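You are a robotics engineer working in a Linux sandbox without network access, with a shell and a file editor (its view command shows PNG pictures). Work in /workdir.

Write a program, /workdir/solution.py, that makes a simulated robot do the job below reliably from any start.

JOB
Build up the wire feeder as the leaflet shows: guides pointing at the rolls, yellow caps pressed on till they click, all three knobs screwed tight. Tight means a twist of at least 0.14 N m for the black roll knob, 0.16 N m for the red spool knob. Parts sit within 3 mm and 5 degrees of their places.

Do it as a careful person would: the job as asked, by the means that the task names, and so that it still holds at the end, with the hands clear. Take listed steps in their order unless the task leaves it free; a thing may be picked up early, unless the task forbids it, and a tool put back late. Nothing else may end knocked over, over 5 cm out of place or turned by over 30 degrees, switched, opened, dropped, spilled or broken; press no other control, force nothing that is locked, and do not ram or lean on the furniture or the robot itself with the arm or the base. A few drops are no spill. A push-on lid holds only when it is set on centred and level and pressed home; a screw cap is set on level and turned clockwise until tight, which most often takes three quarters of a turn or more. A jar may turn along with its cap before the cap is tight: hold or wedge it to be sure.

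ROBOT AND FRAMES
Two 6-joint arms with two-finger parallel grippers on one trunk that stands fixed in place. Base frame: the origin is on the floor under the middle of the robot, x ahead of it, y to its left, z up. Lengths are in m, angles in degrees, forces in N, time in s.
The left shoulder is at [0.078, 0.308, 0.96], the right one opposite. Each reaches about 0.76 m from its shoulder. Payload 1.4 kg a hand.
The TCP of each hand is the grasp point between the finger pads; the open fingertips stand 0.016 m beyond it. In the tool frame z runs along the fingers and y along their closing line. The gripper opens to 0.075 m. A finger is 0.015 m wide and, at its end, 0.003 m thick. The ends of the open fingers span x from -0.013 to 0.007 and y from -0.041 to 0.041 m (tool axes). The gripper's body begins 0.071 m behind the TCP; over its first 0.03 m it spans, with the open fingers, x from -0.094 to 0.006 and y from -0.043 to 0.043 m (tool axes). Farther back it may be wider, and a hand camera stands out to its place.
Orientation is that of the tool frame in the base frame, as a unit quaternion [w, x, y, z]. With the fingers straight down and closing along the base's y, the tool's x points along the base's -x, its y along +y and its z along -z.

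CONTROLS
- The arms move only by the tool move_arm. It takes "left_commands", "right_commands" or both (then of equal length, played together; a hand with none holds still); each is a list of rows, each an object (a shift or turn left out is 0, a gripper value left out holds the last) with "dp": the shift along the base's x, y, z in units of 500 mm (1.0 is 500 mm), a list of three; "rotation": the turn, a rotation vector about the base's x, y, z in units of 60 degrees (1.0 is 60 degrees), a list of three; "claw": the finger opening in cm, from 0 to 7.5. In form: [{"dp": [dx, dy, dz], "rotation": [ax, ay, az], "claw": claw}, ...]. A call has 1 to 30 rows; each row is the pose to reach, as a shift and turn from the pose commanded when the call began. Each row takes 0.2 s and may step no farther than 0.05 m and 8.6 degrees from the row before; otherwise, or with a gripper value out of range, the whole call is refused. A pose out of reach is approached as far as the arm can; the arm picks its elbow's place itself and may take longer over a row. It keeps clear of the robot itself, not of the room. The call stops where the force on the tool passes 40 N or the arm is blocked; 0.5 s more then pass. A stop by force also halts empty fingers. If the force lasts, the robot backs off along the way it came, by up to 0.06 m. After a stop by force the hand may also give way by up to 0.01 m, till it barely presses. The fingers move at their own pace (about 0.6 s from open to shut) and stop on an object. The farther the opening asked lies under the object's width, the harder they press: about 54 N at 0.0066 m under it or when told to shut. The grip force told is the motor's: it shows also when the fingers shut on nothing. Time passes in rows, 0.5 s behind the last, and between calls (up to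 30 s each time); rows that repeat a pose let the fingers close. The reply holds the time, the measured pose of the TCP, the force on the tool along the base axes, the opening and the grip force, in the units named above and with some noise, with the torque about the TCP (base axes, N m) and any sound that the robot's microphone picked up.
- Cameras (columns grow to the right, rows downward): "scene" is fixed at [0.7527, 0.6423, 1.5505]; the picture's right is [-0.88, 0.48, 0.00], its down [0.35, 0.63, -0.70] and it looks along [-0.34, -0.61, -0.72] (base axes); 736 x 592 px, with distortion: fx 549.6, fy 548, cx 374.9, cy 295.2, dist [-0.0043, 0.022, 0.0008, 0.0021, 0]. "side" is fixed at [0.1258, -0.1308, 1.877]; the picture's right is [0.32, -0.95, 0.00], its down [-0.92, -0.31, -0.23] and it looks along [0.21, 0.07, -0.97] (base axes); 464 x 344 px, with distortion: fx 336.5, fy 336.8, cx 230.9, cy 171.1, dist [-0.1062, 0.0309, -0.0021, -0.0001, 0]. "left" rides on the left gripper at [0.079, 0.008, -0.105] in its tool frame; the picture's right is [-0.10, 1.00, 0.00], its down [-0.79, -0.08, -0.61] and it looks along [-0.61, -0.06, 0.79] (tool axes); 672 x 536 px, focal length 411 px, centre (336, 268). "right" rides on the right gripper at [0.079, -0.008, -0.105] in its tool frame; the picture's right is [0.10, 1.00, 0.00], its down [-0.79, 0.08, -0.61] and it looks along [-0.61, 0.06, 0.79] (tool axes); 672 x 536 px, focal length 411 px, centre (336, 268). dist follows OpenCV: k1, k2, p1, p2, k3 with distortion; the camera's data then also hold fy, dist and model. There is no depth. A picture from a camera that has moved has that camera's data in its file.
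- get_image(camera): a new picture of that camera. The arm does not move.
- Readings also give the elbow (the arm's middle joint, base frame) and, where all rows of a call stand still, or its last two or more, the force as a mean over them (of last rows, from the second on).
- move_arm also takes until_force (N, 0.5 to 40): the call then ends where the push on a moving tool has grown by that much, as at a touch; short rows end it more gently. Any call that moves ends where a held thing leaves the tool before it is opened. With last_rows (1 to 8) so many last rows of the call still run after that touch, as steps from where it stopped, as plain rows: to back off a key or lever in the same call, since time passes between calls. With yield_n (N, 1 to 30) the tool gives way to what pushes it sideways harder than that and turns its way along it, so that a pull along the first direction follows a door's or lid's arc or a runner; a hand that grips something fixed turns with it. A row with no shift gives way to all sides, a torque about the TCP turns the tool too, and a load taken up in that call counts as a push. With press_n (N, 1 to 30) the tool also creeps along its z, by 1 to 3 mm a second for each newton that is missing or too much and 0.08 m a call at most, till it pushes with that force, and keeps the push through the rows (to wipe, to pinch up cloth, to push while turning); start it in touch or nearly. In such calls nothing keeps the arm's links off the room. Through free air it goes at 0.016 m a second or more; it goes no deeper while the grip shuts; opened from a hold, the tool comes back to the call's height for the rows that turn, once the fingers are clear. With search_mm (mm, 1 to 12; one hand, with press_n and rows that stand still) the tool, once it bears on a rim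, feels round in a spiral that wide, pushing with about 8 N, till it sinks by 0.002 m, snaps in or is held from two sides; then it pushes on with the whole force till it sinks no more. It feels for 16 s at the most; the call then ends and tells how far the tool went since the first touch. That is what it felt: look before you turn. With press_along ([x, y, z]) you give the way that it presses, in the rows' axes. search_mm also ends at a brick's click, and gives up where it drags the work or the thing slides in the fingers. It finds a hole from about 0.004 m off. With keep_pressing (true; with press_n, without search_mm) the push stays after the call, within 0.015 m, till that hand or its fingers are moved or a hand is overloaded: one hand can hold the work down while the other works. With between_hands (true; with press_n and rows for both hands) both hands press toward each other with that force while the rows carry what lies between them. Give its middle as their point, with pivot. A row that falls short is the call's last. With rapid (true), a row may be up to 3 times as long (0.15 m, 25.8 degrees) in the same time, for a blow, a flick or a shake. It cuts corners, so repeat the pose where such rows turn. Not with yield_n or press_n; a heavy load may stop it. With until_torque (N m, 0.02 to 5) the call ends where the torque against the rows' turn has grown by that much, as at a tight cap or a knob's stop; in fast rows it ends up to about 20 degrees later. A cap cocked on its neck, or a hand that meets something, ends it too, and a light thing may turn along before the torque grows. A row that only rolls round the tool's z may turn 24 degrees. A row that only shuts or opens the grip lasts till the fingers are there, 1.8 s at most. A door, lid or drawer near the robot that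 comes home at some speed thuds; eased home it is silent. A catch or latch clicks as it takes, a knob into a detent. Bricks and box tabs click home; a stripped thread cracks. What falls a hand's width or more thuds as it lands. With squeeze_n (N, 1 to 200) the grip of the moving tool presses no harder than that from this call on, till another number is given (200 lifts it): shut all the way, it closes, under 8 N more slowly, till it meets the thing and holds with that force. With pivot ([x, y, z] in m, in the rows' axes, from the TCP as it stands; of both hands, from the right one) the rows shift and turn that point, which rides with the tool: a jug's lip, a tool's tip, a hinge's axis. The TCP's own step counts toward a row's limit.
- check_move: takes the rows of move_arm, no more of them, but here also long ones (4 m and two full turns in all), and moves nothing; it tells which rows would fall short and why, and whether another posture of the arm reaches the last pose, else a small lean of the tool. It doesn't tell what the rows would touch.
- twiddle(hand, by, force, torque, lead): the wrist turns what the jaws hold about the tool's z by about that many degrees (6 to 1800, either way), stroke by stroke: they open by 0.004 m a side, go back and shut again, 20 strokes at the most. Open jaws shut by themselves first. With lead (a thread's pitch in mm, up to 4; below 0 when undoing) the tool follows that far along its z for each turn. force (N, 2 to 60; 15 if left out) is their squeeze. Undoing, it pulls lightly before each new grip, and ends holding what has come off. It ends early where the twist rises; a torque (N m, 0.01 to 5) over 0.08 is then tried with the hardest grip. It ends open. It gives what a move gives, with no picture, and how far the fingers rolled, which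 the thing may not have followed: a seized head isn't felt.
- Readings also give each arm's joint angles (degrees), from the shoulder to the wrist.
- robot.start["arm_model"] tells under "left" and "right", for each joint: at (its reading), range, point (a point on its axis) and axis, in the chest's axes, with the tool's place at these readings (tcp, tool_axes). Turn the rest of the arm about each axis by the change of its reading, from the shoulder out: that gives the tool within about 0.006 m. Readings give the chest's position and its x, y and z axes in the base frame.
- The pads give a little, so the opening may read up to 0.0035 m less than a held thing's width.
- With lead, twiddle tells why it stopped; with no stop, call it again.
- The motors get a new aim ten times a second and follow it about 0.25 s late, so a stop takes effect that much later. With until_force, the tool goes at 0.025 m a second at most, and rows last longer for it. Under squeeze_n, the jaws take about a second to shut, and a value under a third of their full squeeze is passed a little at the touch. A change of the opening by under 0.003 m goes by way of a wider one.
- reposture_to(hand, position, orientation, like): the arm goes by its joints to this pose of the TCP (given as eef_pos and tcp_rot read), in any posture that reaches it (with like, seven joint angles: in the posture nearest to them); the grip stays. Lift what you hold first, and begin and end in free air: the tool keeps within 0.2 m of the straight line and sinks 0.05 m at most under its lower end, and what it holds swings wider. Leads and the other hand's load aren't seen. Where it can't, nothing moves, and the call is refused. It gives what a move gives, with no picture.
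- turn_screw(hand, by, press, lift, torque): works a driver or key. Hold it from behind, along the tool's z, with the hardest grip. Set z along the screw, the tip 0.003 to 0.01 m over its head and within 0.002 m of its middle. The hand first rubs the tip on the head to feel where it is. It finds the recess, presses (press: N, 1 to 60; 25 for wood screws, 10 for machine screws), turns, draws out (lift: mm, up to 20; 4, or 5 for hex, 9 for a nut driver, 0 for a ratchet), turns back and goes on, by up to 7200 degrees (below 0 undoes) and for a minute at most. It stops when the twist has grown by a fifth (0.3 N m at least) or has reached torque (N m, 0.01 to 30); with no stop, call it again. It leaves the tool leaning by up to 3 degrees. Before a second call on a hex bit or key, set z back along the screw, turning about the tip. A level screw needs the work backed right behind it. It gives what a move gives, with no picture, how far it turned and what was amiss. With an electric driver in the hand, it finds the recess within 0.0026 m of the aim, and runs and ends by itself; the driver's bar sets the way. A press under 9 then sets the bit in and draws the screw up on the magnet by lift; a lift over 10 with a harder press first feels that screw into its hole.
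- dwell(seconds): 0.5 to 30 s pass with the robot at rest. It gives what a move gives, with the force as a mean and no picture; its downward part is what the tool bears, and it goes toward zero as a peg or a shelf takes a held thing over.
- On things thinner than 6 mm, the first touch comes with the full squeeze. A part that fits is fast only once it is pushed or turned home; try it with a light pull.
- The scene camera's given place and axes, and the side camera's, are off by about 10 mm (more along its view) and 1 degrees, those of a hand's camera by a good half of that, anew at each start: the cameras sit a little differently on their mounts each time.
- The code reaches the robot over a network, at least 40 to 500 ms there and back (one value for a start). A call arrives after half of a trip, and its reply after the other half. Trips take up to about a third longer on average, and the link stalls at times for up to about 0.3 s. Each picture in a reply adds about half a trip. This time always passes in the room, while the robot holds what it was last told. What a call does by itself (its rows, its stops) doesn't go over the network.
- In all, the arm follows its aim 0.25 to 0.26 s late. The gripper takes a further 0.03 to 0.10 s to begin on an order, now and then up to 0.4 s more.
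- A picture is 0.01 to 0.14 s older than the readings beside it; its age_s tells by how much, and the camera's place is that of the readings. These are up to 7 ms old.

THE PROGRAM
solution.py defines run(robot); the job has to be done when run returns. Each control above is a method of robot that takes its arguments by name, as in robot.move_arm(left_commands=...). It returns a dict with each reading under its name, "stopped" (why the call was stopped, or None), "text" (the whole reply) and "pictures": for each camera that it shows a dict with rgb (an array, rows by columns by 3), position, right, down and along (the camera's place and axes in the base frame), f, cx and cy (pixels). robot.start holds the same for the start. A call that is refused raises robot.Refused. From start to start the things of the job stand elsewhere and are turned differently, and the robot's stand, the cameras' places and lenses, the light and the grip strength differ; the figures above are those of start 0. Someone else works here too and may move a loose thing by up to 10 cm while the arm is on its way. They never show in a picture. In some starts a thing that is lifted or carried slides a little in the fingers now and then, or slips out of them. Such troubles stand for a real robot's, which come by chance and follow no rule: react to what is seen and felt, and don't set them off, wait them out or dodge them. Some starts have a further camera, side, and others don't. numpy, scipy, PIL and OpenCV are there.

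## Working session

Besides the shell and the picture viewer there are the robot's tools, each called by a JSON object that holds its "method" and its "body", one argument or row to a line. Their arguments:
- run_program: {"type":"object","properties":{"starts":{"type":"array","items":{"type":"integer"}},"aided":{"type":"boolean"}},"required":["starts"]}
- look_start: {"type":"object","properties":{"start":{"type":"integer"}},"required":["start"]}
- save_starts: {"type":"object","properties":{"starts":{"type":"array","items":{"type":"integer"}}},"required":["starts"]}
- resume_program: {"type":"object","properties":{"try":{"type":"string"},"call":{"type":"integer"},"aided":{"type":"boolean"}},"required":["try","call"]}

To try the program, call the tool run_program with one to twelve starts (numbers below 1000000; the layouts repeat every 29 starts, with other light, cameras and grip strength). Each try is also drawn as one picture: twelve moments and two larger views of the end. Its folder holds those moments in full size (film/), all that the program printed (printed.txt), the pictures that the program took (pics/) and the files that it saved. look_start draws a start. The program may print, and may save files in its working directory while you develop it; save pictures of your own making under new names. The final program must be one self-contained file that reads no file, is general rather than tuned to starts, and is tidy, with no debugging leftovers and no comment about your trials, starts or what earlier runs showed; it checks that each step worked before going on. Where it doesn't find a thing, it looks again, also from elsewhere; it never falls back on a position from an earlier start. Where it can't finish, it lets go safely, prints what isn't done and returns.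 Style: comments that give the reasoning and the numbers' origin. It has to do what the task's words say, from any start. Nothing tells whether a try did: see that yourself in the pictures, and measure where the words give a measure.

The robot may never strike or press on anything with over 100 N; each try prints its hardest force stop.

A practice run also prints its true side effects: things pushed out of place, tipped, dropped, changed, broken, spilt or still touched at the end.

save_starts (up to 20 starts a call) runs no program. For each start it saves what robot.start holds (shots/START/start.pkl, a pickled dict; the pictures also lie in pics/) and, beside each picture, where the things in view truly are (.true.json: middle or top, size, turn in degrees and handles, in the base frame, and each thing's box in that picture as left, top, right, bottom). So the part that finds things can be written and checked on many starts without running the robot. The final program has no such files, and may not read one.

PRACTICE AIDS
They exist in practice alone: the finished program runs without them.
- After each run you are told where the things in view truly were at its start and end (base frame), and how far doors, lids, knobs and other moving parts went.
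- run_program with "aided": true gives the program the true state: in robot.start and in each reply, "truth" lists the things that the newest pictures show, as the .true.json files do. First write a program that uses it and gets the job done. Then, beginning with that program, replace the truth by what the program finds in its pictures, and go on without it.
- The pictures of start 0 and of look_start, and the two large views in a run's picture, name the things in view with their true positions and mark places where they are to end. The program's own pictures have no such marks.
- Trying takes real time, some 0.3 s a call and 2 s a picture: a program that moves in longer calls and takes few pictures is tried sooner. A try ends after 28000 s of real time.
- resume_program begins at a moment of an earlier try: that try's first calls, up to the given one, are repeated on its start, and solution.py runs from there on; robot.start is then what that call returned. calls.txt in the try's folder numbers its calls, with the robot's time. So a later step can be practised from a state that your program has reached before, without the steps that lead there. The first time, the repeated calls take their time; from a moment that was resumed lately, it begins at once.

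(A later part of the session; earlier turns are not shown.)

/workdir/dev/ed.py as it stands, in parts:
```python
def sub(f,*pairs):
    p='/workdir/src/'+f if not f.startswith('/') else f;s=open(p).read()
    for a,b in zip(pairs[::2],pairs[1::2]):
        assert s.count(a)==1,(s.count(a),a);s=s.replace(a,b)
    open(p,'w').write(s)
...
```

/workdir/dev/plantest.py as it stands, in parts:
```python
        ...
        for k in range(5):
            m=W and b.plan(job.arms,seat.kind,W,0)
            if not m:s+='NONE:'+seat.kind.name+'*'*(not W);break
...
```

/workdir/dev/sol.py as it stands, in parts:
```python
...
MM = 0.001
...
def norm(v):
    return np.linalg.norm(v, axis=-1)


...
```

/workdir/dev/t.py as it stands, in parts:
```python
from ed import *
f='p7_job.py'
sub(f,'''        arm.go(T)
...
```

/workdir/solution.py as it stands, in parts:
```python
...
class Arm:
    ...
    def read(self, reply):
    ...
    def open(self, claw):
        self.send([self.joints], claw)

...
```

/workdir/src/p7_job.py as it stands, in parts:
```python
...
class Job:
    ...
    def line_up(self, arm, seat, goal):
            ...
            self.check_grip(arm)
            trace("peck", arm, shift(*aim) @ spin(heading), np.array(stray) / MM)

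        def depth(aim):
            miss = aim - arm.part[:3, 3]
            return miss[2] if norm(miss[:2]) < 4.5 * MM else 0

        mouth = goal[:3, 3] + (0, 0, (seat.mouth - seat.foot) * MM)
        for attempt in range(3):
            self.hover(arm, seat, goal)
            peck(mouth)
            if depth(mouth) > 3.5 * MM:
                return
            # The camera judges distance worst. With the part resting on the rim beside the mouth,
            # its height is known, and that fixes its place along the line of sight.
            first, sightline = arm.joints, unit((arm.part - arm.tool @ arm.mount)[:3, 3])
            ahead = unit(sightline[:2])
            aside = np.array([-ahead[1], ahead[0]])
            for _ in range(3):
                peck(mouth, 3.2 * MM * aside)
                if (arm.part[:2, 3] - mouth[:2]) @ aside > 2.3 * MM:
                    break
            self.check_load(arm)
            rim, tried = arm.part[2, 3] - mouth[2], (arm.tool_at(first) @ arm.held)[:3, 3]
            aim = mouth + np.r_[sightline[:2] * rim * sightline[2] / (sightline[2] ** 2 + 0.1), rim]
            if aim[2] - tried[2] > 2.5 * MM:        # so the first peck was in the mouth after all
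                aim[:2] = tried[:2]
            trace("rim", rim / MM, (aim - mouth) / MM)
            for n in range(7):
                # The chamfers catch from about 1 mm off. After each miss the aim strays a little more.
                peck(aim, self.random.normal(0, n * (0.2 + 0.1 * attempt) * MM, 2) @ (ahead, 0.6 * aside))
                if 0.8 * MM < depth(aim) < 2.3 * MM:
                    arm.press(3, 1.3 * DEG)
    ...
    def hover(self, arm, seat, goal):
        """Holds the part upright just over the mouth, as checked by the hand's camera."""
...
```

```bash
cd /workdir; cat src/p6_plan.py; cat dev/build.py; cat dev/harness.py
```

```text
# --------------------------------------------------------------------- planning

FINGERTIP = np.array([5, 0, 16.4]) * MM       # the corner that is lowest when the hand leans back


@lru_cache(None)
def hand_points(side, opening_mm):
    """Points on the hand in the tool frame: the fingers as seen, the body and the camera with 3 to 4 mm to spare."""
    def grid(*ranges):
        return np.array(list(itertools.product(*(np.linspace(*numbers) for numbers in ranges))))

    z = np.r_[16.4:-30:-3, -30:-71:-8]
    back, thick = (np.interp(-z, (-16.4, 11.4, 43, 71), sizes) for sizes in ((-9, -30, -58, -82), (3, 7.6, 20.6, 30)))
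    outline = ((0, 0), (0, 0.5), (0, 1), (0.25, 0.8), (0.5, 0.6), (0.75, 0.4), (1, 0.2), (0.5, 0))
    fingers = [np.c_[6.5 + a * (back - 6.5), sign * (opening_mm / 2 + b * thick), z] for a, b in outline for sign in (-1, 1)]
    body, motor = grid((-98, 10, 6), (-47, 47, 6), (-105, -67, 2)), grid((-128, 0, 5), (-50, 50, 5), (-205, -140, 2))
    camera = apply(camera_mount(side), grid((-13, 13, 4), (-13, 13, 4), (-33, 3, 4)) * MM)
    return np.vstack([np.vstack(fingers + [body, motor]) * MM, camera])


def moving_points(arm, opening):
    """Points on the hand and on what it holds."""
    points = hand_points(arm.side, round(opening / MM))
    points = np.vstack([points[points[:, 2] > 15 * MM], points[::3]])
    if arm.load:
        corners = arm.load.shape.corners
        points = np.vstack([points, apply(arm.held, np.vstack([corners, corners * (0.5, 0.5, 1), (0, 0, 0)]))])
    return points


class Hold:
    """A grip on a part: the hand leant back by `pitch`, its lowest corner at `floor`, the part's axis 7 mm up the pads."""

    def __init__(self, heading, pitch, width, floor, x=0, y=0):
        z = floor + 7.4 * np.cos(pitch * DEG) + 6.4 * abs(np.sin(pitch * DEG))
        self.T = pose(leaning(heading * DEG, pitch), np.array([x, y, z]) * MM) @ shift(z=-9 * MM)
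        self.heading, self.pitch, self.width = heading * DEG, pitch, width * MM


@lru_cache(None)
def holds(kind):
    # The finer steps are where the camera nears the table and each degree adds 3 mm of reach.
    return [Hold(heading, pitch, *sizes) for pitch in (*range(-180, 180, 5), 48, 52, 54, 57)
            for headings, *sizes in kind.holds for heading in headings]


def upright(T):
    return tilt_of(T) < 15 * DEG


def likelihood(part):
    """Ranks rival sightings of one thing: a part is likelier to stand upright."""
    return part.score + 0.1 * upright(part.T)


# A part goes HOME to its seat, ASIDE onto the table for another hold or hand, or is drawn NEARER.
# goal is its pose after the move. When it is drawn, hold is the pose of the tool that hooks it.
HOME, ASIDE, NEARER = range(3)
Move = namedtuple("Move", "cost way arm part hold goal")


class Bench:
    """What is known to stand where, and the ways in which the arms can handle it."""

    def __init__(self, calibration):
        self.calibration, self.leaflet = calibration, None
        self.loose, self.fitted = [], []
        self.random = np.random.default_rng(0)
        self.table_top = []     # places where a part was seen clearly and twice, so the table is sure to reach there

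    @property
    def plate(self):
        return self.calibration.plate

    @property
    def table(self):
        return self.plate[2, 3] - PLATE_HEIGHT

    def seated(self, seat, height=None):
        return self.plate @ pose(rz(seat.turn * DEG), np.r_[seat.xy, seat.foot if height is None else height] * MM)

    @property
    def missing(self):
        return [seat for seat in SEATS if seat not in self.fitted]

    def over_plate(self, place):
        return (np.abs(apply(inv(self.plate), place)[:2]) < (0.17, 0.08)).all()

    def short_of(self, kind):
        return sum(part.kind is kind for part in self.loose) < sum(seat.kind is kind for seat in self.missing)

    def fixed(self, but=None):
        """(shape, pose) of the plate and of all else that is no loose part."""
        things = [(PLATE, self.plate), (TRUNK, np.eye(4))]
        things += [(seat.kind.shape, self.seated(seat)) for seat in self.fitted if seat is not but]
        return things + ([] if self.leaflet is None else [(LEAFLET, self.plate @ self.leaflet)])

    def things(self, but=None):
        return self.fixed() + [(part.kind.shape, part.T) for part in self.loose if part is not but]

    def forget(self, part):
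        self.loose = [other for other in self.loose if other is not part]

    def in_the_way(self, eye, target):
        """How many things stand in or near the line of sight."""
        end = target + 0.025 * unit(eye - target)
        return sum(shape.hides(apply(inv(T), eye), apply(inv(T), [end]), 6 * MM)[0] for shape, T in self.things())

    def room(self, points, but=None, table=True):
        """How far these points stay from everything, up to 30 mm."""
        least = min(0.03, points[:, 2].min() - self.table) if table else 0.03
        for shape, T in self.things(but):
            near = points[norm(points - T[:3, 3]) < norm(shape.corners).max() + 0.03]
            if len(near):
                least = min(least, shape.distance(apply(inv(T), near)).min())
        return least

    def hand_room(self, arm, T, opening, but=None):
        """Room round the hand. The fingertips work close above flat faces, so they count as 5 mm higher."""
        points = hand_points(arm.side, round(opening / MM))
        return self.room(apply(T, points) + np.outer(points[:, 2] > 0, (0, 0, 5 * MM)), but)

    def part_room(self, part, T):
        return self.room(apply(T, part.kind.shape.points[::4]), part, table=False)

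    def effort(self, arm, T, width, but=None):
        """How awkward a pose is for an arm: stretched, twisted or cramped. Infinite if it can't be had."""
        q, spare = arm.nearest(T)
        if spare < 3 * MM or (q < LOWER + 2 * DEG).any() or (q > UPPER - 2 * DEG).any():
            return np.inf
        room = min(self.hand_room(arm, T, min(OPEN, width + gap), but) for gap in (0, 10 * MM))
        if room < 1.5 * MM:
            return np.inf
        return 3 * np.exp(-spare / 0.015) + 3 * np.exp(-room / (3 * MM)) + 0.25 * q[5] ** 2 + q[4] ** 2

    def ways_to_take(self, arm, part):
        """(effort, hold) for every way in which the arm can take the part: from above, closing level."""
        def effort(hold):
            T = part.T @ hold.T
            # On their way down, the robot keeps the fingers off its beam as if they were wide open.
            passing = TRUNK.distance(apply(shift(z=0.07) @ T, [(0, -OPEN / 2, 0), (0, OPEN / 2, 0)]), 0.06).min()
            # No part can be fitted with the hand leant forwards: that is only for fetching it from close by.
            return self.effort(arm, T, hold.width, part) + 5 * np.exp(-passing / 0.01) + upright(part.T) * max(0, -hold.pitch / 10)

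        ways = [(effort(hold), hold) for hold in holds(part.kind)
                if part.T[2] @ hold.T[:, 2] < -0.4 and abs(part.T[2] @ hold.T[:, 1]) < 0.2]
        return [way for way in ways if way[0] < np.inf]

    def ways_home(self, arms, seat):
        """For every arm and hold that can fit the part, the move with the easiest heading."""
        # The hand must get there from above, and with a knob it must be able to turn on clockwise.
        also = [shift(z=(seat.top - seat.foot + 8) * MM)]
        also += [shift(z=(seat.mouth - seat.foot) * MM) @ spin(-30 * DEG)] * (seat.kind in KNOBS)
        known, moves = {}, {}
        for arm, hold in itertools.product(arms, (hold for hold in holds(seat.kind) if 0 <= hold.pitch <= 50)):
            for turn in range(0, 360, seat.any_turn):
                goal = self.seated(seat) @ spin(turn * DEG)
                key = arm, *np.round((goal @ hold.T).ravel(), 4)
                if key not in known:
                    known[key] = self.effort(arm, goal @ hold.T, hold.width)
                    if known[key] < np.inf:
                        known[key] = max(known[key], *(self.effort(arm, goal @ T @ hold.T, hold.width) for T in also))
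                # The more the hand leans, the worse its camera judges the part's place.
                cost = known[key] + (hold.pitch / 26) ** 2
                if cost < (moves[arm, hold].cost if (arm, hold) in moves else np.inf):
                    moves[arm, hold] = Move(cost, HOME, arm, None, hold, goal)
        return moves

    def plan(self, arms, kind, ways_home, tried):
        """The best next move for a part of this kind. The more moves were `tried`, the more it differs from them."""
        def staleness(arm, part, hold):
            return sum(0.5 + (old.hold.heading == hold.heading) for old in tried
                       if old.way != NEARER and old.arm is arm and norm(old.part.middle - part.middle) < 0.015)

        parts, whim = [part for part in self.loose if part.kind is kind], max(0, len(tried) - 1) / 2
        takes = [Move(effort + staleness(arm, part, hold) + whim * self.random.random(), ASIDE, arm, part, hold, None)
                 for part in parts for arm in arms for effort, hold in self.ways_to_take(arm, part)]
        moves = [home._replace(cost=take.cost + home.cost, part=take.part)
                 for take in takes if (home := ways_home.get((take.arm, take.hold)))]
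        # Handling a part twice is reckoned as costly as fitting it with the hand leant by 40 degrees.
        worth = min((move.cost for move in moves), default=np.inf) - min(home.cost for home in ways_home.values())
        takes = [take._replace(cost=take.cost + 2.4) for take in takes if take.cost + 2.6 < worth]
        moves += self.ways_aside(sorted(takes, key=lambda take: take.cost)[:40], ways_home)
        if not moves:
            moves = [move for part in parts for arm in arms for move in self.ways_nearer(arm, part, whim)]
        return min(moves, key=lambda move: move.cost, default=None)

    def ways_aside(self, takes, ways_home):
        """A sample of the ways to set a part down: as upright as can be, and handy for an arm that can fit it."""
        outline = cv2.convexHull(np.float32(np.vstack([apply(self.plate, PLATE.corners), *self.table_top])[:, :2]))
        moves = []
        for n in range(4000 if takes else 0):
            take = takes[n % len(takes)]
            arm, part, hold = take.arm, take.part, take.hold
            spot = np.r_[self.random.uniform(outline.min((0, 1)), outline.max((0, 1))), self.table]
            if cv2.pointPolygonTest(outline, spot[:2].tolist(), False) < 0:
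                continue
            # The backs of the fingers limit the lean one way, the camera the other.
            R = leaning(arm.bearing(spot) + self.random.normal(0, 55 * DEG), np.clip(hold.pitch, -35, 65))
            R = R @ ry(-self.random.choice((0, 5, 10, 15, 20)) * DEG) if hold.pitch > 50 and not upright(part.T) else R
            goal = set_on(part.kind, R @ hold.T[:3, :3].T, spot)
            room = self.part_room(part, goal)
            cost = self.effort(arm, goal @ hold.T, hold.width, part) if room > 0.012 else np.inf
            if cost < np.inf:
                cost += norm(spot - part.middle) + tilt_of(goal) / (20 * DEG) + (0.03 - room) / 0.03
                moves.append(take._replace(cost=take.cost + cost + self.cost_from(part, goal, ways_home), goal=goal))
        return moves

    def cost_from(self, part, place, ways_home):
        """The cost of fitting a part from a place; where no hold allows that, a guess that guides it nearer."""
        def guess(home):
            skew = wrap(yaw_of(place) + home.hold.heading - home.arm.bearing(place[:3, 3]))
            reach = 0.485 + 0.004 * home.hold.pitch * np.cos(skew)      # at table height, from the kinematics
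            return home.cost + 0.5 * skew ** 2 + max(0, norm((place[:3, 3] - BASE[home.arm.side])[:2]) - reach) / 0.02

        likely = sorted(ways_home.values(), key=guess)[:3]
        return min(guess(likely[0]) + 5, *(home.cost + self.effort(home.arm, place @ home.hold.T, home.hold.width, part)
                                           for home in likely))

    def ways_nearer(self, arm, part, whim):
        """Ways to rake in a part that no hold reaches.

        Rolled so that its camera clears the table, the hand can lean much farther. Its shut
        fingertips hook behind the part's top or, failing that, into the hollow in its middle.
        """
        corners = apply(part.T, part.kind.shape.corners) - part.middle
        top = corners[corners[:, 2] > corners[:, 2].max() - 4 * MM]
        for turn in (0, -20, 20):
            heading = arm.bearing(part.middle) + turn * DEG
            out = rz(heading)[:, 0]
            free = list(itertools.takewhile(lambda way: self.part_room(part, shift(*-way * out) @ part.T) > 6 * MM,
                                            np.arange(20, 81, 10) * MM))
            hooks = [(0, (top @ out).max() + 7 * MM)] + [(2, hollow * MM) for hollow in HOLLOWS.get(part.kind, ())]
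            for (cost, beyond), pitch, roll in itertools.product(hooks, range(25, 74, 3), (0, -45, 45, -65, 65, -90, 90)):
                R = leaning(heading, pitch) @ rz(roll * DEG)
                T = pose(R, part.middle + beyond * out + (0, 0, top[:, 2].max() - 4 * MM) - R @ FINGERTIP)
                cost += self.effort(arm, T, 0, part) + pitch / 10 + whim * self.random.random()
                for way in free[::-1] if cost < np.inf else ():
                    if all(self.effort(arm, shift(*-s * out) @ T, 0, part) < np.inf for s in free if s <= way):
                        yield Move(cost - way / 0.02, NEARER, arm, part, T, shift(*-way * out) @ part.T)
                        break

    def headroom(self, points, T):
        """How far a hand at T must rise to be 15 mm clear of everything, as a fast move needs."""
        rises = np.arange(0, 61, 5) * MM
        return rises[np.argmax([min(self.room(apply(T, points) + (0, 0, rise)), 15 * MM) for rise in rises])]

    def route(self, arm, goal, points):
        """Joint postures that lead to the goal: as directly as is safe, else up, in, across and down."""
        ends = [arm.tool, arm.tool_at(goal)]
        end_room = [self.room(apply(T, points)) for T in ends]
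        best = -np.inf, None
        for level, back in ((0, 0), (0.03, 0), (0.07, 0), (0.11, 0), (0.14, 0), (0.14, 0.05), (0.16, 0.12), (0.2, 0.2)):
            legs = []
            for q, T in zip((arm.joints, goal), ends):
                reach = norm((T[:3, 3] - BASE[arm.side])[:2])
                beside_beam = reach < 0.2 and T[2, 3] < 0.9     # the hand leaves such a place slanting outwards
                rise = max(0.06 * beside_beam, self.table + level - apply(T, points)[:, 2].min())
                inwards = rz(q[0]) @ (-np.clip(reach - 0.35, 0, back), 0, 0)
                up = rz(q[0]) @ (0.7 * beside_beam, 0, 1)
                steps = [z * up for z in np.linspace(0, rise, int(np.ceil(rise / 0.03)) + 1)[1:]]
                steps += [inwards + (0, 0, rise)] if inwards.any() else []
                legs.append([q] + [arm.towards(shift(*step) @ T) for step in steps])
            path, margin = legs[0] + legs[1][::-1], np.inf
            for a, b in zip(path, path[1:]):
                for q in np.linspace(a, b, int(np.abs(b - a).max() / (2 * DEG)) + 2)[1:]:
                    # Keep 20 mm off everything, and less only as the way nears its ends.
                    T = arm.tool_at(q)
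                    wanted = min(0.02, *(room - 2 * MM + 0.5 * norm((T - end)[:2, 3]) for room, end in zip(end_room, ends)))
                    margin = min(margin, self.room(apply(T, points)) - wanted)
            if margin > 0:
                return path
            best = max(best, (margin, path), key=lambda way: way[0])
        trace("tight route", best[0] / MM)
        return best[1]
import glob,sys,re
src=''.join(open(f).read() for f in sorted(glob.glob('/workdir/src/p*.py')))
clean=re.sub(r'^ *trace\(.*\n','',src,flags=re.M)
open('/workdir/dev/sol.py','w').write(clean)
if sys.argv[1:]==['final']: open('/workdir/solution.py','w').write(clean)
elif len(sys.argv)>1: open('/workdir/solution.py','w').write(src+''.join('\n'+open(f).read() for f in sys.argv[1:]))
import pickle as _pickle, time as _time, traceback as _tb, sys as _sys
LOG=[];G={};U=np.array([1e3]*3+[1/DEG]*3)
np.set_printoptions(precision=1,suppress=True,linewidth=220)
def note(tag,**kw): LOG.append(dict(kind='note',tag=tag,**kw))
class Logged:
    def __init__(s,r):
        s._r=r;s.start=r.start;s.Refused=r.Refused;s.n=s.pics=s.t=0;s.truth=r.start.get('truth');s._log('start',{},r.start)
    def _log(s,name,kw,o):
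        d={k:v for k,v in o.items() if k!='pictures'};d['pictures']={c:{k:v for k,v in p.items() if k!='rgb'} for c,p in (o.get('pictures') or {}).items()}
        if not d['pictures']: d.pop('truth',None)
        LOG.append(dict(kind=name,kw=kw,o=d,n=s.n));s.t=o.get('t',s.t);s.pics+=name=='get_image'
        if o.get('stopped') or o.get('heard') or 'out of reach' in o.get('text',''): trace('!!',name,(o.get('stopped') or '')[:110],o.get('heard'),'OOR'*('out of reach' in o['text']))
    def __getattr__(s,name):
        def f(**kw):
            s.n+=1
            try: o=getattr(s._r,name)(**kw)
            except s.Refused as e: LOG.append(dict(kind=name,kw=kw,refused=str(e),n=s.n));trace('!! refused',name,str(e)[:150]);raise
            s._log(name,kw,o);s.truth=o.get('truth') or s.truth;return o
        return f
def _true(kind,p):
    ts=[t for t in G['r'].truth or [] if t['name']==kind.name]
    return min(ts,key=lambda t:norm(np.array(t['centre'])-p)) if ts else None
def TRUEZ(kind,T): return _true(kind,T[:3,3])['foot_top_z'][0]
def _f(x):
    if isinstance(x,(float,np.floating)):return f'{x:.2f}'
    if isinstance(x,np.ndarray):return '['+' '.join(f'{v:.1f}' for v in x.ravel())+']'
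    return str(x)
def trace(tag,*a):
    a=list(a);r=G.get('r')
    if tag=='seen': p=a[0];note('seen',part=p.kind.name,P=p.T,score=p.score);return
    if tag=='stock': a=[len(a[0].loose)]+[(k.name,n) for k in KINDS if (n:=sum(p.kind is k for p in a[0].loose)-sum(s.kind is k for s in SEATS))]
    if tag=='turned': t=_true(a[0].kind,G['job'].bench.seated(a[0])[:3,3]);a[0]=t and f"z{(t['foot_top_z'][0]-.782)*1e3:.0f} y{t['yaw']:.0f} t{t['tilt']}"
    if tag=='done': t=_true(a[0].kind,G['job'].bench.seated(a[0])[:3,3]);a=[a[0].kind.name,t and (t['centre'],t['yaw'],t['tilt'])]
    if a and isinstance(a[0],Arm):
        arm,T=a[:2];P=arm.part;Rb=rz(-arm.bearing(T[:3,3]));tl=Rb@P[:3,2];e=np.r_[Rb@(P[:3,3]-T[:3,3]),tl[:2],wrap(yaw_of(P)-yaw_of(T))]*U;t=_true(arm.load,P[:3,3]);o=arm.reply
        note('where',what=tag,part=arm.load.name,e=e,t=t,P=P,H=arm.held,rest=a[2:],T=T)
        a=[e,'F',np.array(o[arm.side+'_wrist_force']),'tz',o[arm.side+'_torque'][2],'lead',(arm.command-arm.q)/DEG,t and f"true z{(t['foot_top_z'][0]-.782)*1e3:.0f} y{t['yaw']:.0f} t{t['tilt']}"]+a[2:]
    print(f'{r.t:.0f}s c{r.n} p{r.pics-1}' if r else '',tag,*map(_f,a),file=G['out'],flush=True)
_send=Arm.send
def _s(self,commands,claw=None,**o):
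    r=_send(self,commands,claw,**o);note('sent',side=self.side,q=self.q,cmd=self.command,tool=self.tool);return r
Arm.send=_s
_look=Arm.look
def _l(self,*a,**k):
    p=_look(self,*a,**k);b=G['job'].bench
    note('look',side=self.side,q=self.q,cmd=self.command,T=p.T,mount=self.mount,opening=self.opening,plate=self.calibration.plate,load=self.load and self.load.name,held=self.held,leaflet=b.leaflet,fitted=len(b.fitted));return p
Arm.look=_l
_init=Job.__init__
def _i(self,robot): G['job']=self;_init(self,robot)
Job.__init__=_i
_run=run
class _Tee:
    def write(s,x): _sys.__dict__['_so'].write(x);G['out'].write(x)
    def flush(s):pass
def run(robot):
    G['out']=open('out.txt','w');_sys._so=_sys.stdout;_sys.stdout=_Tee();t=_time.time();r=G['r']=Logged(robot)
    try:_run(r)
    except Exception:print(_tb.format_exc()[-700:])
    finally:
        _pickle.dump(LOG,open('log.pkl','wb'));print('fitted',len(G['job'].bench.fitted),'real',round(_time.time()-t),'cpu',round(_time.process_time()));_sys.stdout=_sys._so;G['out'].close()
```

```bash
cd /workdir/dev; cp -r ../src src_v5; python - <<'E'
from ed import *
sub('p7_job.py','''            return miss[2] if norm(miss[:2]) < 4.5 * MM else 0
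''','''            return miss[2] if norm(miss[:2]) < 6 * MM else 0
''','''        for attempt in range(3):
            self.hover(arm, seat, goal)
''','''        for attempt, trust in enumerate((1, 0.3, 0.7)):     # how far touch counts against sight
            self.hover(arm, seat, goal)
''','''np.r_[sightline[:2] * rim * sightline[2] / (sightline[2] ** 2 + 0.1), rim]''','''np.r_[trust * sightline[:2] * rim * sightline[2] / (sightline[2] ** 2 + 0.1), rim]''')
E
cat ed.py; sed -i 's/seat.kind,W,0)/seat.kind,W,[])/' plantest.py; python build.py; time python plantest.py 0 10 24 0
```

```text
def sub(f,*pairs):
    p='/workdir/src/'+f if not f.startswith('/') else f;s=open(p).read()
    for a,b in zip(pairs[::2],pairs[1::2]):
        assert s.count(a)==1,(s.count(a),a);s=s.replace(a,b)
    open(p,'w').write(s)
def between(f,a,b,new):
    p='/workdir/src/'+f;s=open(p).read();i=s.index(a);j=s.index(b,i) if b else len(s);open(p,'w').write(s[:i]+new+s[j:])
10 r52>l0 l5 l10 l35 l5 l10 l0 l50>l5 l50>l5[l10:196] l-30>l5[l10:196] l0 l25 l5 l20 l5 l54>l0[l10:196] 69s
24 r20 l15>r15 r0 r15 l45(3.6) r50>r10 r15 l20>r10 r20[r15:154] l30>r10[r10:196] l15>r20 r30>r15 r25 l25>r20 l60>l35 r48(4.4)[l45:98] 120s
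0 l25>r20 l40 r0 r15 r10 r10 r10 l35(4.0) r20[r10:196] l35[r10:196] l35(3.6) r35>r5 r20 l40(3.7) l57>l20 r35[l25:126] 82s
real	4m32.159s
user	4m32.022s
sys	0m0.070s
```

```bash
cd /workdir/dev; python build.py harness.py; python -c "import ast;ast.parse(open('/workdir/solution.py').read())"
```

```text
(no output)
```

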